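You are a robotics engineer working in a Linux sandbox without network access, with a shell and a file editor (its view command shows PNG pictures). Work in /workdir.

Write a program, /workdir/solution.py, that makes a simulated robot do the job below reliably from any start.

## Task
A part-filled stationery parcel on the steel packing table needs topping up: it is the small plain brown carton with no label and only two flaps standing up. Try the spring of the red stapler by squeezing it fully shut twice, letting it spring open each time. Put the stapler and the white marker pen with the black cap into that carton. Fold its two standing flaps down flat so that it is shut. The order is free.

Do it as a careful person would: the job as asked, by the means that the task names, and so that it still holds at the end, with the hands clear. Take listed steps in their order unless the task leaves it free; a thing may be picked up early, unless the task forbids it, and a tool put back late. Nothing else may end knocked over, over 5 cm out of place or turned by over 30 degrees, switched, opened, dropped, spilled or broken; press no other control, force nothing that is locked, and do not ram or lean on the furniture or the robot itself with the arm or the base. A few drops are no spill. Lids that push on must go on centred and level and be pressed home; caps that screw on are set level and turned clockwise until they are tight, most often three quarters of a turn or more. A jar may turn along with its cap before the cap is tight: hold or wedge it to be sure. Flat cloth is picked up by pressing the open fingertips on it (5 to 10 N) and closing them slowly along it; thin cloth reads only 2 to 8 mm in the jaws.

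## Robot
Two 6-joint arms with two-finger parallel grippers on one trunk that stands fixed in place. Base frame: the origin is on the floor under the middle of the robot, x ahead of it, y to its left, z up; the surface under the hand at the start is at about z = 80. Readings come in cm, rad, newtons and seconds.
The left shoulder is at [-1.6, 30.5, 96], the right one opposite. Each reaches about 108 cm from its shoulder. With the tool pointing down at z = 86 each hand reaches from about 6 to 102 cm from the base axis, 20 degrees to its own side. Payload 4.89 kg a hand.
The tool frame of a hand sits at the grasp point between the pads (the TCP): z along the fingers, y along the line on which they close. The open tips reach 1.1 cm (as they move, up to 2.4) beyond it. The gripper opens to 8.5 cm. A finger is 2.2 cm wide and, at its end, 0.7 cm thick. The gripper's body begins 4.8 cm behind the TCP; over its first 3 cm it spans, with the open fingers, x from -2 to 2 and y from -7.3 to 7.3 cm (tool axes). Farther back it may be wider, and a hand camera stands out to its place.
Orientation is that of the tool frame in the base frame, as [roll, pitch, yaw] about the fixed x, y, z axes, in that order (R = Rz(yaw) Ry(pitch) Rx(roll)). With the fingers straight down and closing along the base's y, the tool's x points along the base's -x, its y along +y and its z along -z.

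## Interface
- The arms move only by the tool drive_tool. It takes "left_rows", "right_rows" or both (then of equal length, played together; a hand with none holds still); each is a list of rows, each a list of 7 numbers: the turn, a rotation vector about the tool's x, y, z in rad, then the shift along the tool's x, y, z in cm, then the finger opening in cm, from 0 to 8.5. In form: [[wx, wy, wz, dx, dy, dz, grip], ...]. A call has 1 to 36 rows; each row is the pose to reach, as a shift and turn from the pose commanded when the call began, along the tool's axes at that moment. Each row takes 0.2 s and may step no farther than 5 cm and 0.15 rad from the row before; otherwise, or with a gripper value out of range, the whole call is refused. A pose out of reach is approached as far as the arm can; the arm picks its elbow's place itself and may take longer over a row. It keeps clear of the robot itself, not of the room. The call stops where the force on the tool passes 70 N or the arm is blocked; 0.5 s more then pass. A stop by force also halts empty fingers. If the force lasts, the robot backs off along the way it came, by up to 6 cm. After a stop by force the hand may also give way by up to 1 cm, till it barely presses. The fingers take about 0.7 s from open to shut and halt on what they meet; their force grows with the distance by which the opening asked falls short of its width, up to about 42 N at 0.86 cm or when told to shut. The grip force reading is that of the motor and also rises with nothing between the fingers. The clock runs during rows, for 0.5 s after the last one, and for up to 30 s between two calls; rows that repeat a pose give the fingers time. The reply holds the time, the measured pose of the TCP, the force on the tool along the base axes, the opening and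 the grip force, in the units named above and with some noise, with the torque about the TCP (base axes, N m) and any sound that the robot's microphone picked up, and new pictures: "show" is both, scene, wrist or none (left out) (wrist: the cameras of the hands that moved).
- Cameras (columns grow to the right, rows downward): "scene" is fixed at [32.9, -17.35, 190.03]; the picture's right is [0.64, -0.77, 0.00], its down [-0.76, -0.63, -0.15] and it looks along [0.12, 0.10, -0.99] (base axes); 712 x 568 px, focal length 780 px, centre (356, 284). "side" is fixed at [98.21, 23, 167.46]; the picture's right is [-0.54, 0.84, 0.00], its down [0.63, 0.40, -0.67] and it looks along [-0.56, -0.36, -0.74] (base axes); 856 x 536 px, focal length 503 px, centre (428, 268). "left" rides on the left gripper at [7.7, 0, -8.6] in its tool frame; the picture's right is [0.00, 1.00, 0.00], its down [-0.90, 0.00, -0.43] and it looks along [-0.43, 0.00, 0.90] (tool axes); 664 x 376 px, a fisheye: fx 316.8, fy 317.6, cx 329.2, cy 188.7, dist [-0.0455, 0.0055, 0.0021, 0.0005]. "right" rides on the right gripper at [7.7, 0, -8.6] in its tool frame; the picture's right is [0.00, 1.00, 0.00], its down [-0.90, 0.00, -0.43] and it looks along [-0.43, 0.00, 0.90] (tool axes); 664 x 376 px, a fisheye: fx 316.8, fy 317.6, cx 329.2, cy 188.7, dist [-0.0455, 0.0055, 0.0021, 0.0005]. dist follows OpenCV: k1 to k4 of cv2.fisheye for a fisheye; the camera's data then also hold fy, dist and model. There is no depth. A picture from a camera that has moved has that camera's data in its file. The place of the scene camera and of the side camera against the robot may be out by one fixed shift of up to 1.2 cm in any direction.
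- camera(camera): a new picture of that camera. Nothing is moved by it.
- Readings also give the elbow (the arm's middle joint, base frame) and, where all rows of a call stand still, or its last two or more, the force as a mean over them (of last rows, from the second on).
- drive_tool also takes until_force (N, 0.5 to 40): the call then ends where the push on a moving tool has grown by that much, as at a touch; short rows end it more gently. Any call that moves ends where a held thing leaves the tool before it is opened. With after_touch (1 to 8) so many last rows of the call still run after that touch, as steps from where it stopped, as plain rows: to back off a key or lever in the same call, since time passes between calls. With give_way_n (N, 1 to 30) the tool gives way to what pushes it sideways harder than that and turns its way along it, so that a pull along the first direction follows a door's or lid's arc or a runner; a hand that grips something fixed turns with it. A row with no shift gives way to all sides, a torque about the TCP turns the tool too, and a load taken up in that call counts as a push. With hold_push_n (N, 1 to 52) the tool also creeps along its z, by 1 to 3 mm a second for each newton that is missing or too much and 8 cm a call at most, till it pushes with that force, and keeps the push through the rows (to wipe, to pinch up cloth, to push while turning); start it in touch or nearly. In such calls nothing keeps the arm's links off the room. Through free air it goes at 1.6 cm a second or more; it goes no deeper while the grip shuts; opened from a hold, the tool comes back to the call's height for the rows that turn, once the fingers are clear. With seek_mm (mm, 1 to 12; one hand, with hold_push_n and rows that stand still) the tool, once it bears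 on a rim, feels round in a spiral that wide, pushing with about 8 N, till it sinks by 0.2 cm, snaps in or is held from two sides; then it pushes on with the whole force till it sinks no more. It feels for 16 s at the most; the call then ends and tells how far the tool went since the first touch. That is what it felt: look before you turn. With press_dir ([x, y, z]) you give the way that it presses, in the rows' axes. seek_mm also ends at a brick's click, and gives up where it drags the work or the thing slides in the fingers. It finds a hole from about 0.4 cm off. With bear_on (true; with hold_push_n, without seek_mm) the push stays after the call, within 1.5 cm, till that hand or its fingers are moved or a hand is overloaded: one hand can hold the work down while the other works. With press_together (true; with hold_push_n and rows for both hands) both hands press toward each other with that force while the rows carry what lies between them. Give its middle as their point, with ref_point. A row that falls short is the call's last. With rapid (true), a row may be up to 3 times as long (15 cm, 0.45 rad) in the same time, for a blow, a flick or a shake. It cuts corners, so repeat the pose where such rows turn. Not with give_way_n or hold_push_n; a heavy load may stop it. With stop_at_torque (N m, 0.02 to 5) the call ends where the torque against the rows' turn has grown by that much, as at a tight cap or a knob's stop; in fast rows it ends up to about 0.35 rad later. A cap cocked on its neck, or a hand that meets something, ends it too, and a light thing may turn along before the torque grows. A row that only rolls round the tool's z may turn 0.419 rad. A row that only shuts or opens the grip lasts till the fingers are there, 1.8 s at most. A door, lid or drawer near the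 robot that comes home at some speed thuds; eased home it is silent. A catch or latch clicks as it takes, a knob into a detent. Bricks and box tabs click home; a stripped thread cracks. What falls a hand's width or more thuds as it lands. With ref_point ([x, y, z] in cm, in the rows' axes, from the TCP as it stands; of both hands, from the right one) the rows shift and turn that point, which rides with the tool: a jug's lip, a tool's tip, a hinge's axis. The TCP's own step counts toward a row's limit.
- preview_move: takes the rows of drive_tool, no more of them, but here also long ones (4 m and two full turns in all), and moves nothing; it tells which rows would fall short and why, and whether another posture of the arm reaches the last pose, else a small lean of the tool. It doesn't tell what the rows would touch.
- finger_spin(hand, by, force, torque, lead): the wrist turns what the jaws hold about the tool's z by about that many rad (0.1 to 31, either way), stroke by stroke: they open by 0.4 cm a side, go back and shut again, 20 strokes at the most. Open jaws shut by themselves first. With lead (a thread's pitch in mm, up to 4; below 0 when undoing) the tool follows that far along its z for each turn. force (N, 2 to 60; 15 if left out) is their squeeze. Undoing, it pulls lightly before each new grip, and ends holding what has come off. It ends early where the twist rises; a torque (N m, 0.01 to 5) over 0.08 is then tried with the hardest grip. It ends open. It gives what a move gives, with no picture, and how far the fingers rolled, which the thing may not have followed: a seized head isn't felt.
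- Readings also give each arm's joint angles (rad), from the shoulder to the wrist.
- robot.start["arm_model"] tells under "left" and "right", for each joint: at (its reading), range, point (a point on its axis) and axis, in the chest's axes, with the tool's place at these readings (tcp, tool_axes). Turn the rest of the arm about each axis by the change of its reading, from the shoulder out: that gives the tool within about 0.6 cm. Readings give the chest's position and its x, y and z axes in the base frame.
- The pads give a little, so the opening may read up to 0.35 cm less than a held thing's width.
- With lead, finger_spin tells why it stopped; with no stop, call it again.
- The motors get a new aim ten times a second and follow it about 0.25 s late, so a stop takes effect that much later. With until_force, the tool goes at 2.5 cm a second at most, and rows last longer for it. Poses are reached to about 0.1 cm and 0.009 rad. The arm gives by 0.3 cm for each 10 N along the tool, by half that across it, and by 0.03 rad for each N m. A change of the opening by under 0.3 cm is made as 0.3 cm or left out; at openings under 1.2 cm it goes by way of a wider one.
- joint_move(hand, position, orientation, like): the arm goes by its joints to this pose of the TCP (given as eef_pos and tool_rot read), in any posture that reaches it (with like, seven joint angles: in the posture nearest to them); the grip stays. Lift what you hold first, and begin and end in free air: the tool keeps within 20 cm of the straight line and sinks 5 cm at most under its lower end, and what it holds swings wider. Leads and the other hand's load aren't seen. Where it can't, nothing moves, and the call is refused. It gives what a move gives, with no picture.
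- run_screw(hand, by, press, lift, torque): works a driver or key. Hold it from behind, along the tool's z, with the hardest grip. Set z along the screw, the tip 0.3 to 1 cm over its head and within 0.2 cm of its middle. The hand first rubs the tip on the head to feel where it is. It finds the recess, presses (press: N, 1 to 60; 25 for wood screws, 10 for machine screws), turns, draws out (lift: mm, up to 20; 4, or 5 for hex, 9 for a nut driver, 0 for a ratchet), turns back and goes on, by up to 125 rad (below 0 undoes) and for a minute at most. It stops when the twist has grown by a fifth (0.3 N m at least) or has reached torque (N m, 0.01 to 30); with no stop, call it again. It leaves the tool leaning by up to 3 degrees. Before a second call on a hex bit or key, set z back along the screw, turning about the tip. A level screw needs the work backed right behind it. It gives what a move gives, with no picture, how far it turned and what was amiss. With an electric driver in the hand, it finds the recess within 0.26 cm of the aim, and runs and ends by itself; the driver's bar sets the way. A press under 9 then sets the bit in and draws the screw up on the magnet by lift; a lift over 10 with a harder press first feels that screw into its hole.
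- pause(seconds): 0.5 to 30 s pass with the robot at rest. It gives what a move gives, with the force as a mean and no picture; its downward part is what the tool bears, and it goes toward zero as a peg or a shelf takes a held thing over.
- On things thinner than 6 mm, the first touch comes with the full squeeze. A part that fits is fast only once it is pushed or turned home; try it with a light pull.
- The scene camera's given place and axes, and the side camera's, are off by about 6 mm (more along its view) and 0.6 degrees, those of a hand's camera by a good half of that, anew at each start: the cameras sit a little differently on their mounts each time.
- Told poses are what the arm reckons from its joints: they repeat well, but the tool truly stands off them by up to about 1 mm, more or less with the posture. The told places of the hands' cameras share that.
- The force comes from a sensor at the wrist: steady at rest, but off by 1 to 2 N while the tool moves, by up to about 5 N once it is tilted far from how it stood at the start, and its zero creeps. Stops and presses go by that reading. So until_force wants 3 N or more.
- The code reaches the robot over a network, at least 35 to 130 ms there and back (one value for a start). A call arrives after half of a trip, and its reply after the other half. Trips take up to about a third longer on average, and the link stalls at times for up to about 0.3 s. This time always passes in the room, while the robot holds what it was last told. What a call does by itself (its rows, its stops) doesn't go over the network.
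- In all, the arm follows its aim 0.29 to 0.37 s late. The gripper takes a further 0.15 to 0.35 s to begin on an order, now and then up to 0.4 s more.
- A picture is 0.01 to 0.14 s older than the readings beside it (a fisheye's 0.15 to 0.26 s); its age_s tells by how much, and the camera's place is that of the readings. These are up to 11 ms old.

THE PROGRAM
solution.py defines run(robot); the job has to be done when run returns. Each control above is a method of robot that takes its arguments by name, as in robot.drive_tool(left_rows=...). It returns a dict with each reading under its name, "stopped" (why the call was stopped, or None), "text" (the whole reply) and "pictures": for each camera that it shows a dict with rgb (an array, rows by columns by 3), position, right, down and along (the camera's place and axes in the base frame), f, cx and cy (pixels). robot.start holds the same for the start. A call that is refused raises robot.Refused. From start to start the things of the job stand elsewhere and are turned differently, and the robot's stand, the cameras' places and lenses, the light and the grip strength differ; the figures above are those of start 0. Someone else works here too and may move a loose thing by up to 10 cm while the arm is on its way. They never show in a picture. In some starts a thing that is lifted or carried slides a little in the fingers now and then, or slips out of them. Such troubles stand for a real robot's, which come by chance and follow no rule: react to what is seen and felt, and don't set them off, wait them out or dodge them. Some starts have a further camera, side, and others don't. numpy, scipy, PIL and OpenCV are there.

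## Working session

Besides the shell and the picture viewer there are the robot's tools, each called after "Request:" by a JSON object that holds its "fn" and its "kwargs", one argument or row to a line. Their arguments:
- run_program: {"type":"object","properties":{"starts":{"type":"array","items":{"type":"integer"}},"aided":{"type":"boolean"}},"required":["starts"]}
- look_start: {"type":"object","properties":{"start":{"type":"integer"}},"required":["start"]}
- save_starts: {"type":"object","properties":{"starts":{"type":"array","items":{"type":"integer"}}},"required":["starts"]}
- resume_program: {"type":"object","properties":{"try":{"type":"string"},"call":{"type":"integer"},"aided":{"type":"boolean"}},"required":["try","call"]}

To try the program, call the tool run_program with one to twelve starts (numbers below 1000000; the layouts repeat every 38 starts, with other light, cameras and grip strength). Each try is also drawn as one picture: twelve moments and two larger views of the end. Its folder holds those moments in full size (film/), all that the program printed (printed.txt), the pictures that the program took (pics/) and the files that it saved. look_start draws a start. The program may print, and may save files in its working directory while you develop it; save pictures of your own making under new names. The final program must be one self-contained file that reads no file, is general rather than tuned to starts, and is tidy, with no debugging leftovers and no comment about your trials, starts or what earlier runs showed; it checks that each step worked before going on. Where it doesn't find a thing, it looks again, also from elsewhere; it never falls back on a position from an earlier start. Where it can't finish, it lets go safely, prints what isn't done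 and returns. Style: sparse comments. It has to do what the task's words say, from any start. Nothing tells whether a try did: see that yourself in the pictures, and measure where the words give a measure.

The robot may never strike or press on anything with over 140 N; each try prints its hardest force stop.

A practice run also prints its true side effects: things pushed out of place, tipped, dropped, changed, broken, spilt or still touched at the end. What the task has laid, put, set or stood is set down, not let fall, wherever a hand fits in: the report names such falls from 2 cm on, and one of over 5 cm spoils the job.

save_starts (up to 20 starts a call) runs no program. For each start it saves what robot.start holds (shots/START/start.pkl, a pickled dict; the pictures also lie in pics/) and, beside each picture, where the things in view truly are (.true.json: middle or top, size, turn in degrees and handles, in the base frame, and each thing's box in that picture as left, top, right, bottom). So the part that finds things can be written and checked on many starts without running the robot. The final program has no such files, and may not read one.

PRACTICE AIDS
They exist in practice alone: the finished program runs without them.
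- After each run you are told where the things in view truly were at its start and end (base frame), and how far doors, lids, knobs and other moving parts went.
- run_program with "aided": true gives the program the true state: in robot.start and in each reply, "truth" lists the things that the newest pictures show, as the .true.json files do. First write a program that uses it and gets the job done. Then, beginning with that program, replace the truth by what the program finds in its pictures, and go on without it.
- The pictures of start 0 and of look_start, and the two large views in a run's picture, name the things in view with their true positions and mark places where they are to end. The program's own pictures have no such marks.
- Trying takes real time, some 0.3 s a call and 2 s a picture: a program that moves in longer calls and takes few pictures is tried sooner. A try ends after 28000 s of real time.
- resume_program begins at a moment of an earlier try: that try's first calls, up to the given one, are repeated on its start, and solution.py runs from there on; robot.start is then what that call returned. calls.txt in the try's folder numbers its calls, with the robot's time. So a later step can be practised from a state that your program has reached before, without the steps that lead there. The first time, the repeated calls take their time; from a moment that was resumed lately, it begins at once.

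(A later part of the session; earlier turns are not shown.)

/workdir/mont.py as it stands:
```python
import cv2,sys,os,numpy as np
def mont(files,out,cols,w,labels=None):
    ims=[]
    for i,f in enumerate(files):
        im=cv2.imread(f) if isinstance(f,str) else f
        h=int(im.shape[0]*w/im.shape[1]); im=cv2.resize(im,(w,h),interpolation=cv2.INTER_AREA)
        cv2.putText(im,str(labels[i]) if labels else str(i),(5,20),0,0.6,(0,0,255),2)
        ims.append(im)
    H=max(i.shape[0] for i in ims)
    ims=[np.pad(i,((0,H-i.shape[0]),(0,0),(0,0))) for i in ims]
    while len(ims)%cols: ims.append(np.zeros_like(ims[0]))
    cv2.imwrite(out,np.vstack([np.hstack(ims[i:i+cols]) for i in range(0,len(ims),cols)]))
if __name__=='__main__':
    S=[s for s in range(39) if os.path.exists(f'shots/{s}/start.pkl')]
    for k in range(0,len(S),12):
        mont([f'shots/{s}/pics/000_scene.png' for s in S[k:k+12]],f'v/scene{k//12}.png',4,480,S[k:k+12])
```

```bash
cd /workdir && ls dev runs && cat dev/p1_geom.py dev/p2_things.py
```

```text
dev:
a1.py
base.py
cam.py
e1.py
e2.py
geo.py
logs.py
opt1.py
p1_geom.py
p2_things.py
p4_robot.py

runs:
003_start0
004_start0
005_start0
006_start1
006_start11
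006_start13
006_start16
006_start19
006_start23
006_start26
006_start30
006_start36
006_start37
006_start4
006_start7
"""Try the stapler's spring, pack the stapler and the marker into the small carton, fold it shut.

Lengths are in cm and angles in rad, in the robot's base frame. A pose is a pair (position, rotation matrix).
"""
import cv2
import numpy as np
from scipy import ndimage
from scipy.optimize import least_squares
from scipy.spatial.transform import Rotation, Slerp

HANDS = ("left", "right")
TABLE = 80.0
UP = np.array([0.0, 0.0, 1.0])
FLIP = np.diag([1.0, -1.0, -1.0])
OPEN = 8.5
RNG = np.random.default_rng(0)


class Stuck(Exception):
    """The job cannot go on."""


# ---------------------------------------------------------------- geometry

def norm(v):
    return np.sqrt(dot(v, v))


def dot(a, b):
    return np.einsum("...i,...i->...", a, b)


def unit(v):
    v = np.asarray(v, float)
    return v / (norm(v)[..., None] + 1e-9)


def vec(x, y, z):
    return np.stack(np.broadcast_arrays(x, y, z), -1).astype(float)


def turn(axis, angle):
    angle = np.asarray(angle, float)
    return Rotation.from_euler(axis, angle.reshape(-1, 1)).as_matrix().reshape(angle.shape + (3, 3))


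def compose(a, b):
    return a[0] + np.einsum("...ij,...j->...i", a[1], b[0]), a[1] @ b[1]


def invert(a):
    back = np.swapaxes(a[1], -1, -2)
    return -np.einsum("...ij,...j->...i", back, a[0]), back


def carry(pose, points):
    return pose[0][..., None, :] + points @ np.swapaxes(pose[1], -1, -2)


def angle_between(a, b):
    return float(Rotation.from_matrix(a.T @ b).magnitude())


def chain(a, b, count, radius):
    """Spheres (x, y, z, radius) in a row from a to b."""
    return np.column_stack([np.linspace(a, b, count), np.full(count, radius)])


def segment_distance(points, a, b):
    t = np.clip((points - a) @ (b - a) / ((b - a) @ (b - a)), 0, 1)
    return norm(points - a - t[..., None] * (b - a))


def search(score, low, high, first=600, rounds=4):
    """Maximise a vectorised score over a box by sampling ever closer to the best points."""
    low, high = np.array(low, float), np.array(high, float)
    tried = RNG.uniform(low, high, (first, len(low)))
    value = score(tried)
    for spread in 0.12 * 0.55 ** np.arange(rounds):
        best = np.argsort(-value)[:12]
        new = np.repeat(tried[best], 20, 0)
        new = np.clip(new + RNG.normal(size=new.shape) * spread * (high - low), low, high)
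        tried, value = np.vstack([tried[best], new]), np.r_[value[best], score(new)]
    return tried[value.argmax()], float(value.max())


# ---------------------------------------------------------------- the robot's shape

def tip_reach(gap):
    return 2.4 - 1.3 * (gap / OPEN) ** 2.5


def hand_spheres(gap):
    tip, parts = tip_reach(gap), [chain((0, 0, -12.5), (0, 0, -27.5), 7, 4.0)]
    for y in (-1, 1):
        for x in (-1, 1):
            parts.append(chain((.5 * x, y * (gap / 2 + .55), tip - .6), (.5 * x, y * (gap / 2 + .8), tip - 3.6), 3, .65))
            parts.append(chain((x, y * (gap / 2 + 2.3), tip - 5), (1.1 * x, y * (5.5 + .14 * gap), 2 * tip - 11), 4, .95))
        parts.append([[0, 2.2 * y, -7, 2.2]])
        parts.append([[x, .7 * y, z, .85] for x, z in ((9.4, -10.1), (8.8, -8.8), (7.8, -10.7), (-4.9, -8.8), (-4.9, -11.1))])
    return np.vstack(parts)


class Arm:
    """Closed-form posture of one arm, elbow up, for any number of tool poses."""
    UPPER, FORE, OFFSET, WRIST_1, WRIST_2, TOOL = 42.5, 39.2, 13.4, 12.7, 10.0, 24.2
    ROLL_LIMIT = 2.95

    def __init__(self, start, hand):
        self.base = np.array(start["arm_model"][hand]["point"][0]) + start["chest position"]
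        self.side = 1 if hand == "left" else -1

    def wrist(self, position, along):
        centre = position - self.TOOL * along
        x, y = centre[..., 0] - self.base[0], centre[..., 1] - self.base[1]
        bearing = np.arctan2(y, x) + self.side * np.arcsin(np.clip(self.OFFSET / np.hypot(x, y), 0, 1))
        out = vec(np.cos(bearing), np.sin(bearing), 0)
        across = np.cross(UP, out)
        return centre, out, across, unit(np.cross(along, across))

    def roll(self, pose):
        along, x = pose[1][..., 2], pose[1][..., 0]
        link = self.wrist(pose[0], along)[3]
        return np.arctan2(dot(np.cross(x, link), along), -dot(link, x))

    def rotation(self, position, along, roll):
        link = self.wrist(position, along)[3]
        x = -link * np.cos(roll)[..., None] - np.cross(along, link) * np.sin(roll)[..., None]
        return np.stack([x, np.cross(along, x), along], -1)

    def links(self, pose):
        """The links as (from, to, radius), and how much reach and joint range is to spare."""
        along = pose[1][..., 2]
        centre, out, across, link = self.wrist(pose[0], along)
        second = centre - self.WRIST_2 * link
        first = second + self.WRIST_1 * self.side * across
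        x, y = dot(first - self.base, out), first[..., 2] - self.base[2]
        span = np.hypot(x, y)
        lift = np.arctan2(y, x) + np.arccos(np.clip((self.UPPER ** 2 + span ** 2 - self.FORE ** 2) / (2 * self.UPPER * span), -1, 1))
        upper = self.UPPER * (np.cos(lift)[..., None] * out + np.sin(lift)[..., None] * UP)
        elbow, shoulder = self.base + upper, self.base - self.OFFSET * self.side * across
        spare = np.min([self.UPPER + self.FORE - 0.8 - span, span - 24, x - 12, 20 * (0.9 - np.abs(dot(along, across))),
                        20 * (self.ROLL_LIMIT - np.abs(self.roll(pose)))], 0)
        return [(centre, second - 3 * link, 4.1), (second, first + 3 * self.side * across, 4.1),
                (first, elbow, 4.4), (shoulder + upper, shoulder, 6.0)], spare

    def spheres(self, pose, tool):
        links, spare = self.links(pose)
        points, radii = [carry(pose, tool[:, :3])], [tool[:, 3]]
        for (a, b, radius), count in zip(links, (5, 6, 10, 2)):
            points.append(np.linspace(a, b, count, axis=-2))
            radii.append(np.full(count, radius))
        return np.concatenate(points, -2), np.concatenate(radii), spare


# ---------------------------------------------------------------- the things

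class Carton:
    """Its x runs from one standing flap to the other; the two side flaps hang inside."""
    HALF, RIM, HINGE, FLAP, HANG = 9.75, 20.15, 19.9, 9.7, np.radians(168)
    ROLL_OUTER, ROLL_INNER, ROLL_TOP = 5.35, 3.8, 5.6

    def __init__(self, x, y, yaw, flaps=(0.0, 0.0), roll=(0.0, 0.0)):
        self.yaw, self.flaps, self.roll = yaw, np.array(flaps, float), np.array(roll, float)
        self.pose = (vec(x, y, TABLE), turn("z", yaw))

    def local(self, points):
        return (points - self.pose[0]) @ self.pose[1]

    def holds(self, point):
        x, y, z = self.local(point)
        return max(abs(x), abs(y)) < self.HALF and z < self.RIM

    def distance(self, points):
        x, y, z = np.moveaxis(self.local(points).astype(np.float32), -1, 0)

        def panel(inward, sideways, rise, angle):
            c, s = np.cos(angle), np.sin(angle)
            along, off = inward * s + rise * c, inward * c - rise * s
            beyond = np.maximum(np.abs(along - self.FLAP / 2) - self.FLAP / 2, 0)
            return np.sqrt(off ** 2 + beyond ** 2 + np.maximum(sideways - self.HALF, 0) ** 2) - 0.22

        ax, ay = np.abs(x), np.abs(y)
        walls = np.hypot(np.maximum(ax, ay) - self.HALF + 0.3, np.maximum(z - self.RIM + 0.3, 0)) - 0.3
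        standing = panel(self.HALF - 0.15 - ax, ay, z - self.HINGE, np.where(x < 0, *self.flaps.astype(np.float32)))
        return np.minimum(np.minimum(walls, standing), panel(self.HALF - 0.25 - ay, ax, z - self.RIM, float(self.HANG)))


class Pen:
    """Its x runs along the axis toward the cap, from the middle."""
    name = "marker"
    spheres = chain((-5.9, 0, 0), (5.9, 0, 0), 6, 0.9)
    capsule = (vec(-5.9, 0, 0), vec(5.9, 0, 0), 0.9)
    rest, widths, opening, release = 0.9, (1.1, 2.3), 4.2, 0.8
    grips, lane, lean = (-2.5, 1.0), (2.5, 3.1), 0.26

    @staticmethod
    def grasp(at, pitch, flip):
        rotation = turn("y", pitch) @ turn("z", np.pi * flip) @ FLIP
        depth = (0.7 - 1.1 * np.abs(np.sin(pitch))) / np.cos(pitch)
        return vec(at, 0, 0) + rotation[..., 2] * (depth - 2.4)[..., None], rotation


class Stapler:
    """Its x runs toward the nose, from the middle of the base's underside."""
    name = "stapler"
    spheres = np.vstack([chain((-5.7, 0, 1.8), (5.7, 0, 1.8), 6, 1.9), chain((-5.5, 0, 2.8), (5.2, 0, 4.1), 3, 1.7)])
    capsule = (vec(-5.5, 0, 2.2), vec(5.2, 0, 3.0), 2.7)
    rest, widths, opening, release = 0.0, (2.7, 4.2), 6.2, 0.8
    grips, lane, lean = (-2.0, 2.0), (0.0, 2.2), 0.0

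    @staticmethod
    def grasp(at, pitch, flip):
        rotation = turn("y", pitch) @ turn("z", np.pi * flip) @ FLIP
        return vec(at, 0, 4.3 + 0.12 * at) - 0.5 * rotation[..., 2], rotation
```

```bash
cd /workdir && cat dev/p4_robot.py dev/a1.py
```

```text
# ---------------------------------------------------------------- moving

class Mover:
    """Moves the arms along paths that keep clear of what is known about the room."""

    def __init__(self, robot):
        self.robot, self.now = robot, robot.start
        self.arms = {hand: Arm(robot.start, hand) for hand in HANDS}
        self.grip = dict.fromkeys(HANDS, OPEN)
        self.held = dict.fromkeys(HANDS)
        self.places, self.carton, self.clutter = {}, None, None

    def pose(self, hand):
        return np.array(self.now[hand + "_eef_pos"]), Rotation.from_euler("xyz", self.now[hand + "_tool_rot"]).as_matrix()

    def gap(self, hand):
        return self.now[hand + "_finger_gap"]

    def tool(self, gap, held=None):
        """Spheres of a hand together with what it holds, in the tool frame."""
        if held is None:
            return hand_spheres(gap)
        thing, inside = held
        return np.vstack([hand_spheres(gap), np.column_stack([carry(inside, thing.spheres[:, :3]), thing.spheres[:, 3]])])

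    def distance(self, points, hand=None, skip=None):
        """Distance to the carton, to the things (but skip) and to the other arm, if a hand is named."""
        capsules = [(*carry(place, np.array(thing.capsule[:2])), thing.capsule[2])
                    for thing, place in self.places.items() if thing is not skip]
        if hand:
            other = other_hand(hand)
            position, rotation = self.pose(other)
            capsules += self.arms[other].links((position, rotation))[0]
            capsules.append((position - 5 * rotation[:, 2], position - 22 * rotation[:, 2], 9.0))
        distance = self.carton.distance(points) if self.carton else np.full(points.shape[:-1], 99.0)
        for a, b, radius in capsules:
            distance = np.minimum(distance, segment_distance(points, a, b) - radius)
        return distance

    def clearance(self, hand, pose, tool, skip=None, alone=False):
        """Least room left to known things or the arm's limits, and least room left to the clutter."""
        points, radii, spare = self.arms[hand].spheres(pose, tool)
        known = (self.distance(points, None if alone else hand, skip) - radii).min(-1)
        return np.minimum(known, spare), (self.clutter.distance(points) - radii).min(-1)

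    def follow(self, hand, positions, rotations, step=3.5, hold=0, **options):
        """Drive through the poses; True unless the robot stopped on the way."""
        here = self.pose(hand)
        positions = np.vstack([here[0], positions])
        rotations = Rotation.from_matrix(np.vstack([here[1][None], rotations]))
        turns = (rotations[:-1].inv() * rotations[1:]).magnitude()
        length = np.r_[0, np.cumsum(np.maximum(norm(np.diff(positions, axis=0)) / step, turns / 0.12) + 1e-6)]
        count = int(np.ceil(length[-1]))
        pace = np.r_[0.5, np.ones(count - 1), 0.5] if count > 2 else np.ones(count)
        marks = np.minimum(np.cumsum(np.r_[pace, np.zeros(hold)]) / pace.sum(), 1) * length[-1]
        positions = np.column_stack([np.interp(marks, length, p) for p in positions.T])
        rotations = Slerp(length, rotations)(marks).as_matrix()
        for part in np.array_split(np.arange(len(marks)), np.ceil(len(marks) / 36)):
            shifts, turns = compose(invert(self.pose(hand)), (positions[part], rotations[part]))
            rows = np.column_stack([Rotation.from_matrix(turns).as_rotvec(), shifts, np.full(len(part), self.grip[hand])])
            self.now = self.robot.drive_tool(**{hand + "_rows": rows.tolist()}, **options)
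            if self.now["stopped"] or norm(self.pose(hand)[0] - positions[part[-1]]) > 1.2:
                return False
        return True

    def straight(self, hand, position, rotation=None, **options):
        rotation = self.pose(hand)[1] if rotation is None else rotation
        return self.follow(hand, position[None], rotation[None], **options)

    def fingers(self, hand, gap):
        self.grip[hand] = float(np.clip(gap, 0, OPEN))
        self.now = self.robot.drive_tool(**{hand + "_rows": [[0, 0, 0, 0, 0, 0, self.grip[hand]]] * 6})

    def route(self, hand, goal):
        """A smooth path to the goal and the least room along it."""
        arm, start = self.arms[hand], self.pose(hand)
        tool = self.tool(max(self.gap(hand), 0 if self.held[hand] else self.grip[hand]), self.held[hand])
        rolls, apart = (arm.roll(start), arm.roll(goal)), norm(goal[0] - start[0])

        def path(x, count):
            t = np.linspace(0, 1, count)[:, None]
            bend = 3 * t * (1 - t) * ((1 - t) * x[:, None, :3] + t * x[:, None, 3:6])
            positions = start[0] + t * (goal[0] - start[0]) + bend
            share = np.clip((t - 0.5 * x[:, None, 6:7]) / (1 - 0.5 * x[:, None, 6:7] - 0.5 * x[:, None, 7:]), 0, 1)
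            along = unit(start[1][:, 2] + share * (goal[1][:, 2] - start[1][:, 2]))
            return positions, arm.rotation(positions, along, rolls[0] + share[..., 0] * (rolls[1] - rolls[0]))

        def room(x, count):
            poses = path(x, count)
            known, clutter = self.clearance(hand, poses, tool)
            floor = (carry(poses, tool[:, :3])[..., 2] - tool[:, 3]).min(-1) - TABLE
            return np.minimum(known, floor), clutter

        def score(x):
            known, clutter = room(x, 18)
            near = np.maximum(4 - known, 0) ** 2 + 30 * np.maximum(1 - known, 0) + 0.3 * np.maximum(4 - clutter, 0) ** 2
            return -near.mean(-1) - 0.01 * (norm(x[:, :3]) + norm(x[:, 3:6]))

        best = np.zeros((1, 8))
        if score(best)[0] < -0.05:
            span = 12 + 0.4 * apart
            best = search(score, [-span, -span, -0.3 * span] * 2 + [0, 0], [span] * 6 + [0.8, 0.8], 300, 3)[0][None]
        positions, rotations = path(best, 60)
        return positions[0], rotations[0], float(room(best, 60)[0][0, 3:-3].min())

    def travel(self, hand, goal):
        positions, rotations, room = self.route(hand, goal)
        return room > 0 and self.follow(hand, positions[1:], rotations[1:], step=2.5 if self.held[hand] else 3.5, hold=1)

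    def park(self, hand):
        arm = self.arms[hand]
        position = vec(arm.base[0] + 27, arm.base[1] + 2 * arm.side, TABLE + 46)
        if norm(self.pose(hand)[0] - position) > 2:
            self.travel(hand, (position, arm.rotation(position, -UP, np.array(0.0))))


def other_hand(hand):
    return HANDS[hand == "left"]

import pickle,time
np.set_printoptions(precision=2, suppress=True, linewidth=160)
import builtins
def print(*a):
    with open('out.txt','a') as f: builtins.print(*a,file=f)
class FakeClutter:
    def __init__(s,c): s.c=c
    def distance(s,P):
        L=s.c.local(P); d=[]
        for c,h in(((44,19,20),(19,19,22)),((-2,-47,15),(13,10,16))):
            q=np.abs(L-c)-h; d.append(norm(np.maximum(q,0))+np.minimum(q.max(-1),0))
        return np.minimum(*d)
class Rec:
    def __init__(s,robot): s.r=robot; s.start=robot.start; s.Refused=robot.Refused; s.T={}; s.log=[]; s.last=robot.start; s.tag=None; s.see(robot.start)
    def see(s,r):
        for t in (r.get('truth') or []):
            o=s.T.get(t['name'])
            if o and 'centre' in o and 'centre' in t and t['name'] in('stapler','marker pen','plain parcel carton','brown tape roll') and np.linalg.norm(np.subtract(o['centre'],t['centre']))>0.35:
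                print('    truth',t['name'],o['centre'],o['yaw'],'->',t['centre'],t['yaw'],t['tilt'])
            s.T[t['name']]=t
    def drive_tool(s,**k):
        r=s.last=s.r.drive_tool(**k)
        ex=[l for l in r['text'].splitlines() if not l.startswith(('t:','left_','right_','chest','left joints','right joints'))]
        if ex: print('    t=%.0f'%r['t'],[e[:110] for e in ex])
        return r
    def camera(s,camera):
        r=s.r.camera(camera=camera); s.see(r)
        p=dict(r['pictures'][camera]); p['rgb']=cv2.imencode('.png',p['rgb'])[1]; p['truth']=dict(s.T); p['fresh']=[t['name'] for t in r.get('truth') or []]; p['tag']=s.tag; p['cam']=camera
        p['read']={k:v for k,v in s.last.items() if k not in('pictures','truth','text','arm_model')}
        s.log.append(p); return r
class Job(Mover):
    def snap(s,cam,tag):
        s.robot.tag=tag; s.robot.camera(camera=cam)
    def truth(s,thing):
        T=s.robot.T
        if thing is Pen:
            t=T['marker pen']; return np.array(t['centre']),turn('z',np.radians(t['yaw']))
        t=T['stapler']; a=T['stapler arm']; y=unit(a['axis']); 
        yaw=np.arctan2(y[1],y[0])-np.pi/2
        return np.array(t['centre'])-1.6*UP,turn('z',yaw)
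    def tcarton(s):
        T=s.robot.T; f,b=T['plain parcel carton front flap'],T['plain parcel carton back flap']
        c=(np.array(f['pivot'])+b['pivot'])/2; d=np.array(b['pivot'])-f['pivot']
        s.carton=Carton(c[0],c[1],np.arctan2(d[1],d[0]),np.radians([f['now'],b['now']]))
    def berth(s,thing,x):
        yaw,along,across,lean=x.T
        R=turn('z',yaw)
        p=vec(*s.carton.roll,Carton.ROLL_TOP+thing.rest)+R[...,0]*along[...,None]+R[...,1]*(np.sign(across)*np.interp(np.abs(across),(0,1),thing.lane))[...,None]
        return compose(s.carton.pose,(p,R@turn('x',lean*thing.lean)))
    def fit_in(s,hand,thing,x,inside,gap):
        place=s.berth(thing,x); p,R=compose(place,invert(inside))
        rise=np.array([0,3,6,10,17.5])[:,None]*UP
        known,cl=s.clearance(hand,(p[:,None]+rise,np.broadcast_to(R[:,None],(len(p),len(rise),3,3))),s.tool(gap+thing.release),thing,alone=True)
        own=s.distance(carry(place,thing.spheres[:,:3])[:,None]+rise[:,None],None,thing)-thing.spheres[:,3]
        v=np.minimum(known.min(-1),own.min((1,2)))
        if thing is Pen:
            off=np.abs(np.arcsin(np.abs(np.sin(x[:,0])))-0.62); v=v-8*np.maximum(off-0.1,0)
        return v
    def fit_at(s,hand,thing,grasp):
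        p,R=compose(s.places[thing],grasp)
        rise=np.array([0,5,11])[:,None]*UP
        known,cl=s.clearance(hand,(p[:,None]+rise,np.broadcast_to(R[:,None],(len(p),len(rise),3,3))),s.tool(thing.opening),thing,alone=True)
        return known.min(-1),cl.min(-1)
    def plan(s,thing):
        out=[]
        for hand in HANDS:
            for flip in(0,1):
                def score(x):
                    g=thing.grasp(x[:,0],x[:,1],flip)
                    k,c=s.fit_at(hand,thing,g)
                    v=s.fit_in(hand,thing,x[:,2:],invert(g),np.mean(thing.widths))
                    return np.minimum(v,0.8*k)+0.1*np.minimum(k,3)+0.15*np.minimum(c,3)-0.5*np.abs(x[:,1])-0.75
                x,v=search(score,[thing.grips[0],-.3,-np.pi,-1.5,-1,-1],[thing.grips[1],.3,np.pi,1.5,1,1],900)
                out.append((v,hand,flip,x))
        print(thing.name,[(round(o[0],2),o[1]) for o in out])
        v,hand,flip,x=max(out,key=lambda o:o[0]); print('  ',x)
        return hand,thing.grasp(x[0],np.array(x[1]),flip)
    def travel(s,hand,goal):
        t=time.process_time(); positions, rotations, room = s.route(hand, goal)
        print('  route',hand,goal[0],'room %.1f'%room,'cpu %.1f'%(time.process_time()-t))
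        ok=room > 0 and s.follow(hand, positions[1:], rotations[1:], step=2.5 if s.held[hand] else 3.5, hold=1)
        if not ok: print('  TRAVEL FAILED',s.pose(hand)[0])
        return ok
    def pack(s,thing):
        for attempt in range(4):
            s.snap('scene','scene'); s.places[thing]=s.truth(thing); s.tcarton()
            if s.carton.holds(s.places[thing][0]): print('already inside'); return
            hand,g=s.plan(thing); s.park(other_hand(hand))
            s.grip[hand]=OPEN
            p,R=compose(s.places[thing],g)
            if not s.travel(hand,(p+11*UP,R)): continue
            s.snap(hand,'pre'); new=s.truth(thing)
            if norm(new[0]-s.places[thing][0])>1: print('MOVED 1'); continue
            s.grip[hand]=thing.opening
            s.straight(hand,p+4.5*UP,R,hold=2); s.snap(hand,'near'); new=s.truth(thing)
            if norm(new[0]-s.places[thing][0])>1: print('MOVED 2'); s.straight(hand,p+11*UP); continue
            s.straight(hand,p+0.1*UP,R,step=0.5,until_force=5)
            s.fingers(hand,0); print('gap',s.gap(hand),s.now[hand+'_gripper_force'])
            s.held[hand]=(thing,invert(g)); del s.places[thing]
            def report(w):
                s.snap(hand,'held'); t=s.truth(thing); e=compose(invert(s.pose(hand)),t)[0]-invert(g)[0]
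                print('  ',w,'gap',s.gap(hand),'in-hand shift',e,'tilt',s.robot.T['stapler' if thing is Stapler else 'marker pen']['tilt'])
                if s.gap(hand)<thing.widths[0] or s.now['stopped']:
                    print('LOST'); s.held[hand]=None; s.fingers(hand,OPEN); return False
                return True
            s.straight(hand,p+11*UP,step=1.5,hold=1)
            if not report('lifted'): s.straight(hand,p+12*UP); continue
            x,v=search(lambda x:s.fit_in(hand,thing,x,invert(g),s.gap(hand)),[-np.pi,-1.5,-1,-1],[np.pi,1.5,1,1],900)
            place=s.berth(thing,x); p,R=compose(place,g); print('berth',x,v,place[0])
            s.travel(hand,(p+17.5*UP,R))
            if not report('above'): s.park(hand); continue
            s.straight(hand,p+1.5*UP,R,step=1,until_force=6); print('  low',s.pose(hand)[0]-p,s.now[hand+'_contact_force'])
            s.straight(hand,p-1*UP,R,step=0.15,until_force=3); print('  touch',s.pose(hand)[0]-p,s.now[hand+'_contact_force'],s.gap(hand))
            s.snap(hand,'down')
            s.fingers(hand,s.gap(hand)+thing.release); s.held[hand]=None
            s.straight(hand,p+17.5*UP,R,step=1.5); s.fingers(hand,OPEN); s.snap(hand,'after')
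            s.places[thing]=s.truth(thing); print('placed',s.places[thing][0]-place[0])
            return hand
    def look_carton(s,tag):
        for hand in HANDS:
            arm=s.arms[hand]; c=s.carton.pose[0]; d=unit((c-arm.base)*[1,1,0]); far=norm((c-arm.base)*[1,1,0])
            if hand!=min(HANDS,key=lambda h:norm(c-s.arms[h].base)): continue
            s.park(other_hand(hand)); s.grip[hand]=OPEN
            for roll in(-1.57,1.57):
                p=c+44*UP-d*max(0,far-66)
                if s.travel(hand,(p,arm.rotation(p,-UP,np.array(roll)))): s.snap(hand,tag)
            return hand
    def fold(s):
        s.snap('scene','scene'); s.tcarton(); c=s.carton
        hand=min(HANDS,key=lambda h:norm(c.pose[0]-s.arms[h].base)); s.park(other_hand(hand))
        R=c.pose[1]@np.diag([-1.,1,-1]); s.grip[hand]=0
        for k,sg in((1,1),(0,-1)):
            a=np.r_[np.linspace(c.flaps[k]-0.3,np.radians(80),12)]
            tips=vec(sg*(9.6-7*np.sin(a)+0.2*np.cos(a)+1.1),0,19.9+7*np.cos(a)+0.2*np.sin(a)+2.4)
            P=carry(c.pose,tips)
            s.travel(hand,(P[0]+7*UP,R)); s.snap(hand,'prefold')
            s.follow(hand,P,np.array([R]*len(P)),step=1.0,until_force=8)
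            s.straight(hand,P[-1]-3*UP,R,step=0.15,until_force=3); print('fold touch',s.pose(hand)[0],s.now[hand+'_contact_force'])
            s.straight(hand,P[-1]+14*UP,R); s.snap(hand,'fold'); s.tcarton(); c=s.carton; print(np.degrees(c.flaps))
        s.look_carton('shut')
def run(robot):
    r=Rec(robot); j=Job(r); j.tcarton(); j.clutter=FakeClutter(j.carton)
    try:
        for t in(Pen,Stapler): j.places[t]=j.truth(t)
        j.look_carton('carton')
        j.pack(Pen); h=j.pack(Stapler)
        j.look_carton('filled')
        j.fold()
        for h in HANDS: j.park(h)
        j.snap('scene','end')
    finally:
        pickle.dump(r.log,open('log.pkl','wb'))
```

```bash
cd /workdir && for s in 26 36 4; do echo "== $s"; cat runs/006_start$s/out.txt | cut -c1-220; done; grep -l -E "MOVED|LOST|FAILED" runs/006_*/out.txt; cat dev/cam.py dev/logs.py
```

```text
== 26
  route left [ 33.    44.01 126.  ] room 3.2 cpu 0.8
  route right [ 45.7  -4.4 124. ] room 11.1 cpu 0.0
  route right [ 45.7  -4.4 124. ] room 13.3 cpu 0.0
marker [(1.17, 'left'), (0.96, 'left'), (-1.13, 'right'), (-1.12, 'right')]
   [-1.3   0.09  0.72 -0.97  0.55  1.  ]
  route right [ 33.   -43.99 126.  ] room 3.3 cpu 1.1
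  route left [54.47 30.22 93.69] room 3.4 cpu 0.7
gap 1.68 22.5
    truth marker pen [54.1, 31.3, 80.9] 109.0 -> [54.2, 31.3, 91.9] 109.0 0
   lifted gap 1.68 in-hand shift [-0.    0.12  0.01] tilt 0
berth [ 0.71 -0.81  0.76  0.9 ] 1.1314329716544922 [43.04 -2.87 86.5 ]
  route left [ 42.52  -3.97 105.74] room 3.2 cpu 0.7
    truth marker pen [54.2, 31.3, 91.9] 109.0 -> [43.2, -2.8, 103.8] 48.0 18
   above gap 1.65 in-hand shift [0.14 0.04 0.15] tilt 18
  low [ 0.07 -0.02  1.51] [1.2, -0.8, -0.1]
    t=52 ['stopped in row 5 (left hand): the force on the tool changed by as much as was asked; the commanded pose now li']
  touch [ 0.08 -0.    1.22] [0.4, -0.3, -0.3] 1.65
    truth marker pen [43.2, -2.8, 103.8] 48.0 -> [43.2, -2.8, 87.5] 47.0 18
    truth marker pen [43.2, -2.8, 87.5] 47.0 -> [43.1, -3.0, 86.5] 47.0 19
placed [ 0.06 -0.13  0.  ]
stapler [(-2.6, 'left'), (-2.6, 'left'), (0.98, 'right'), (-0.75, 'right')]
   [ 0.78 -0.03 -2.37 -1.42  0.5  -0.53]
  route left [ 33.    44.01 126.  ] room 3.0 cpu 1.0
  route right [31.28 39.96 95.89] room 1.8 cpu 1.0
    t=77 ['right hand out of reach, approached as far as the arm can: row 27 (row 27: the arm would meet the other arm; s']
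  TRAVEL FAILED [30.56 37.44 96.56]
stapler [(-2.6, 'left'), (-2.6, 'left'), (0.88, 'right'), (-0.75, 'right')]
   [ 0.21 -0.02 -2.4  -0.55  0.52  0.39]
  route right [31.44 40.51 95.82] room -3.4 cpu 1.2
  TRAVEL FAILED [30.56 37.44 96.56]
stapler [(-2.6, 'left'), (-2.6, 'left'), (1.04, 'right'), (-0.75, 'right')]
   [ 1.22 -0.03 -2.44 -1.14  0.56 -0.53]
  route right [31.15 39.54 95.95] room -2.9 cpu 0.9
  TRAVEL FAILED [30.56 37.44 96.56]
stapler [(-2.6, 'left'), (-2.6, 'left'), (0.79, 'right'), (-0.75, 'right')]
   [ 0.19 -0.02 -2.5  -0.3   0.63 -0.69]
  route right [31.45 40.53 95.82] room -3.6 cpu 1.1
  TRAVEL FAILED [30.56 37.44 96.56]
  route right [ 45.7  -4.4 124. ] room 1.2 cpu 1.1
  route right [ 45.7  -4.4 124. ] room 13.3 cpu 0.0
  route right [ 58.23  -3.49 116.05] room 5.8 cpu 0.0
    t=114 ['heard: thud', 'stopped in row 12 (right hand): the force on the tool changed by as much as was asked; the commanded pose now ']
fold touch [ 49.53  -4.2  102.38] [-0.2, -0.1, 0.6]
[ 1.7 90.1]
  route right [ 32.97  -5.33 115.99] room 4.0 cpu 0.0
    t=129 ['heard: thud', 'stopped in row 13 (right hand): the force on the tool changed by as much as was asked; the commanded pose now ']
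fold touch [ 41.91  -4.64 102.4 ] [0.4, -0.8, 0.6]
[90.1 90. ]
  route right [ 45.7  -4.4 124. ] room 13.6 cpu 0.0
  route right [ 45.7  -4.4 124. ] room 13.3 cpu 0.0
  route right [ 33.   -43.99 126.  ] room 3.0 cpu 0.8
== 36
  route left [ 32.99  44.   126.  ] room 3.8 cpu 0.9
  route right [ 50.7 -37.5 124. ] room 13.8 cpu 0.0
  route right [ 50.7 -37.5 124. ] room 13.7 cpu 0.0
marker [(-0.96, 'left'), (-0.23, 'left'), (0.16, 'right'), (-0.32, 'right')]
   [-0.81 -0.16 -2.59  1.43 -0.06 -0.91]
  route right [54.54 -8.21 93.74] room 4.6 cpu 1.0
gap 1.68 39.1
    truth marker pen [54.5, -9.3, 80.9] -92.0 -> [54.4, -9.3, 91.8] -92.0 0
   lifted gap 1.68 in-hand shift [0.01 0.15 0.14] tilt 0
berth [-2.58  1.5  -0.22 -0.93] 0.3971439361572262 [ 47.94 -36.27  86.5 ]
  route right [ 49.08 -35.97 105.79] room 2.7 cpu 1.0
    truth marker pen [54.4, -9.3, 91.8] -92.0 -> [47.8, -36.1, 103.8] -144.0 13
   above gap 1.68 in-hand shift [-0.04  0.08  0.12] tilt 13
  low [-0.05 -0.1   1.51] [1.5, 0.7, 0.0]
    t=51 ['the right forearm leant on something, up to 52 N', 'hardest press of base, trunk or arm so far: 52 N', 'stopped in row 14 (right hand): the force on the tool changed by as much as was asked; the commanded pose
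  touch [ 0.36 -0.14  0.55] [-0.1, 1.3, 1.6] 1.68
    truth marker pen [47.8, -36.1, 103.8] -144.0 -> [48.3, -36.3, 87.1] -143.0 10
    t=53 ['the right forearm leant on something, up to 31 N', 'hardest press of base, trunk or arm so far: 52 N']
    t=57 ['the right forearm leant on something, up to 7 N', 'hardest press of base, trunk or arm so far: 52 N']
    t=60 ['hardest press of base, trunk or arm so far: 52 N']
    truth marker pen [48.3, -36.3, 87.1] -143.0 -> [48.2, -36.4, 86.5] -145.0 0
    truth brown tape roll [50.6, -37.5, 83.4] -91.0 -> [50.4, -37.7, 83.1] -93.0 0
placed [ 0.26 -0.13  0.  ]
stapler [(-1.46, 'left'), (-1.44, 'left'), (-0.38, 'right'), (0.64, 'right')]
   [-1.65  0.3   0.64  0.74 -0.83 -0.87]
  route right [ 45.88 -12.1   95.58] room 3.7 cpu 1.0
    t=65 ['hardest press of base, trunk or arm so far: 52 N']
    t=67 ['hardest press of base, trunk or arm so far: 52 N']
    t=70 ['hardest press of base, trunk or arm so far: 52 N']
    t=72 ['hardest press of base, trunk or arm so far: 52 N']
gap 3.51 39.1
    t=75 ['hardest press of base, trunk or arm so far: 52 N']
    truth stapler [45.8, -10.6, 81.6] -87.0 -> [45.8, -10.4, 92.5] -87.0 0
   lifted gap 3.51 in-hand shift [-0.11 -0.05  0.09] tilt 0
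berth [ 0.6   0.62 -0.85  0.88] 0.9770885467529298 [ 51.95 -38.88  85.6 ]
  route right [ 50.74 -39.77 107.68] room 3.2 cpu 1.0
    t=81 ['hardest press of base, trunk or arm so far: 52 N']
    truth stapler [45.8, -10.4, 92.5] -87.0 -> [52.2, -38.8, 104.6] -143.0 1
   above gap 3.51 in-hand shift [-0.14  0.01  0.1 ] tilt 1
    t=88 ['hardest press of base, trunk or arm so far: 52 N']
  low [0.04 0.04 1.57] [1.4, -0.6, -2.3]
    t=91 ['hardest press of base, trunk or arm so far: 52 N', 'stopped in row 13 (right hand): the force on the tool changed by as much as was asked; the commanded pose now ']
  touch [-0.02 -0.04  0.17] [1.1, -0.4, -2.1] 3.51
    truth stapler [52.2, -38.8, 104.6] -143.0 -> [52.0, -38.9, 87.3] -144.0 0
    t=93 ['hardest press of base, trunk or arm so far: 52 N']
    t=97 ['hardest press of base, trunk or arm so far: 52 N']
    t=99 ['hardest press of base, trunk or arm so far: 52 N']
placed [ 0.05 -0.02  0.  ]
  route right [ 50.35 -37.75 124.  ] room 4.2 cpu 0.0
    t=102 ['hardest press of base, trunk or arm so far: 52 N']
  route right [ 50.35 -37.75 124.  ] room 13.6 cpu 0.0
    t=108 ['hardest press of base, trunk or arm so far: 52 N']
  route right [ 64.94 -37.22 115.12] room 5.0 cpu 0.0
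    t=113 ['hardest press of base, trunk or arm so far: 52 N']
    t=122 ['hardest press of base, trunk or arm so far: 52 N']
    t=125 ['heard: thud', 'hardest press of base, trunk or arm so far: 52 N', 'stopped in row 12 (right hand): the force on the tool changed by as much as was asked; the commanded pose now ']
fold touch [ 54.23 -37.62 102.39] [-0.1, -0.1, 0.8]
    t=126 ['hardest press of base, trunk or arm so far: 52 N']
[ 6.4 90.1]
  route right [ 38.15 -38.19 116.14] room 4.2 cpu 0.0
    t=129 ['hardest press of base, trunk or arm so far: 52 N']
    t=137 ['hardest press of base, trunk or arm so far: 52 N']
    t=140 ['hardest press of base, trunk or arm so far: 52 N', 'stopped in row 13 (right hand): the force on the tool changed by as much as was asked; the commanded pose now ']
fold touch [ 46.5  -37.91 102.38] [0.3, -0.1, 1.2]
    t=142 ['hardest press of base, trunk or arm so far: 52 N']
[90.2 90. ]
  route right [ 50.35 -37.75 124.  ] room 16.5 cpu 0.0
    t=145 ['hardest press of base, trunk or arm so far: 52 N']
  route right [ 50.35 -37.75 124.  ] room 17.9 cpu 0.0
    t=152 ['hardest press of base, trunk or arm so far: 52 N']
  route right [ 32.99 -44.   126.  ] room 3.1 cpu 0.6
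    t=156 ['hardest press of base, trunk or arm so far: 52 N']
== 4
  route left [ 33.01  43.98 126.  ] room 3.3 cpu 0.6
  route right [ 50.7 -36.9 124. ] room 11.6 cpu 0.0
  route right [ 50.7 -36.9 124. ] room 13.7 cpu 0.0
marker [(0.25, 'left'), (-0.1, 'left'), (-0.16, 'right'), (-0.13, 'right')]
   [ 0.37 -0.26 -2.42  0.06  0.19  1.  ]
  route right [ 33.01 -44.02 126.  ] room 3.3 cpu 0.6
  route left [ 58.57 -18.14  93.8 ] room 3.4 cpu 0.6
gap 1.69 22.9
    truth marker pen [58.7, -18.2, 80.9] -25.0 -> [58.6, -18.3, 91.7] -25.0 1
   lifted gap 1.69 in-hand shift [-0.08  0.12  0.15] tilt 1
berth [-2.42 -0.88  0.6   1.  ] 0.5140858164412887 [ 53.36 -38.27  86.5 ]
  route left [ 53.11 -37.83 105.84] room 2.6 cpu 0.6
    truth marker pen [58.6, -18.3, 91.7] -25.0 -> [53.4, -38.2, 103.7] -133.0 15
   above gap 1.69 in-hand shift [-0.18  0.15  0.4 ] tilt 15
  low [-0.03  0.06  1.46] [-1.4, -0.2, 0.2]
    t=60 ['stopped in row 10 (left hand): the force on the tool changed by as much as was asked; the commanded pose now l']
  touch [0.02 0.04 0.56] [-0.4, 0.4, 1.6] 1.64
    truth marker pen [53.4, -38.2, 103.7] -133.0 -> [53.4, -38.3, 86.5] -134.0 14
placed [-0.06  0.07  0.  ]
stapler [(-0.26, 'left'), (-0.04, 'left'), (1.03, 'right'), (1.17, 'right')]
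   [ 1.7  -0.13 -2.43  0.86 -0.57 -0.49]
  route left [ 33.01  43.98 126.  ] room 2.9 cpu 0.6
  route right [46.34  0.79 96.  ] room 3.5 cpu 0.7
gap 3.51 22.6
    t=90 ['stopped in row 7 (right hand): the held thing left the tool; the commanded pose is now the measured one']
    truth stapler [45.7, 2.3, 81.6] 113.0 -> [46.2, 0.5, 81.6] 111.0 0
   lifted gap 0.0 in-hand shift [-0.85 -0.26  8.21] tilt 0
LOST
stapler [(-0.27, 'left'), (-0.21, 'left'), (1.01, 'right'), (1.18, 'right')]
   [ 0.98 -0.09 -2.44  0.83 -0.61  1.  ]
  route right [46.55 -0.37 95.92] room 10.3 cpu 0.0
gap 3.51 23.0
    truth stapler [46.2, 0.5, 81.6] 111.0 -> [46.2, 0.5, 92.5] 111.0 0
   lifted gap 3.51 in-hand shift [ 0.04 -0.02  0.04] tilt 0
berth [-2.43  1.   -0.61 -0.68] 1.2551762101840227 [ 49.05 -36.67  85.6 ]
  route right [ 48.39 -37.33 108.02] room 2.7 cpu 1.1
    truth stapler [46.2, 0.5, 92.5] 111.0 -> [49.2, -36.6, 104.6] 45.0 0
   above gap 3.51 in-hand shift [ 0.04 -0.04  0.09] tilt 0
  low [-0.04 -0.05  1.47] [-0.1, 0.3, -2.2]
    t=123 ['stopped in row 13 (right hand): the force on the tool changed by as much as was asked; the commanded pose now ']
  touch [0.02 0.01 0.12] [0.1, 0.6, -0.4] 3.51
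    truth stapler [49.2, -36.6, 104.6] 45.0 -> [49.1, -36.6, 87.3] 45.0 0
placed [0.05 0.07 0.  ]
  route right [ 50.7 -36.9 124. ] room 3.6 cpu 1.0
  route right [ 50.7 -36.9 124. ] room 13.7 cpu 0.0
  route right [ 63.23 -35.99 116.05] room 5.8 cpu 0.0
    t=162 ['heard: thud', 'stopped in row 11 (right hand): the force on the tool changed by as much as was asked; the commanded pose now ']
fold touch [ 54.58 -36.58 102.39] [0.1, 0.7, 0.4]
[ 1.7 90.1]
  route right [ 37.97 -37.83 115.99] room 4.0 cpu 0.0
    t=177 ['stopped in row 11 (right hand): the force on the tool changed by as much as was asked; the commanded pose now ']
fold touch [ 46.85 -37.21 102.39] [0.4, 0.3, 0.6]
[90. 90.]
  route right [ 50.7 -36.9 124. ] room 16.7 cpu 0.0
  route right [ 50.7 -36.9 124. ] room 17.9 cpu 0.0
  route right [ 33.01 -44.02 126.  ] room 3.3 cpu 1.1
runs/006_start13/out.txt
runs/006_start16/out.txt
runs/006_start26/out.txt
runs/006_start4/out.txt
runs/006_start7/out.txt
import numpy as np, cv2
def project(c,P):
    d=np.asarray(P,float)-c['position']
    x,y,z=d@c['right'],d@c['down'],d@c['along']
    if 'dist' in c:
        r=np.hypot(x,y)+1e-9; t=np.arctan2(r,z); k=c['dist']; t2=t*t
        s=t*(1+t2*(k[0]+t2*(k[1]+t2*(k[2]+t2*k[3]))))/r
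        return np.stack([c['cx']+c['f']*x*s,c['cy']+c['fy']*y*s],-1)
    return np.stack([c['cx']+c['f']*x/z,c['cy']+c['f']*y/z],-1)
def ortho(c,o,u,v,ur,vr,s=20,grid=True):
    U,V=np.meshgrid(np.arange(ur[0],ur[1],1/s),np.arange(vr[0],vr[1],1/s))
    P=np.asarray(o)+U[...,None]*np.asarray(u)+V[...,None]*np.asarray(v)
    m=project(c,P).astype(np.float32)
    im=cv2.remap(np.ascontiguousarray(c['rgb'][...,::-1]),m[...,0],m[...,1],cv2.INTER_CUBIC)
    if grid:
        ov=im.copy()
        for a in range(int(np.ceil(ur[0])),int(ur[1])+1):
            x=int((a-ur[0])*s); cv2.line(ov,(x,0),(x,9999),(0,255,0) if a%5==0 else (255,255,0),1)
        for a in range(int(np.ceil(vr[0])),int(vr[1])+1):
            y=int((a-vr[0])*s); cv2.line(ov,(0,y),(9999,y),(0,255,0) if a%5==0 else (255,255,0),1)
        im=cv2.addWeighted(im,0.7,ov,0.3,0)
        for a in range(-100,100,5):
            cv2.putText(im,str(a),(int((a-ur[0])*s),12),0,0.45,(0,0,255),1); cv2.putText(im,str(a),(0,int((a-vr[0])*s)),0,0.45,(0,0,255),1)
    return im
import pickle,cv2,glob,sys
sys.path.insert(0,'/workdir')
from mont import mont
def load(d):
    L=pickle.load(open(d+'/log.pkl','rb'))
    for p in L:
        if p['rgb'].ndim<3: p['rgb']=cv2.imdecode(p['rgb'],1)
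    return L
if __name__=='__main__':
    L=load(sys.argv[1]); tags=sys.argv[2:]
    L=[p for p in L if (p['tag'] in tags if tags else p['cam'] in('left','right'))]
    mont([p['rgb'][...,::-1].copy() for p in L],'v/a.png',4,480,[f"{i} {p['tag']} {p['cam']}" for i,p in enumerate(L)])
```

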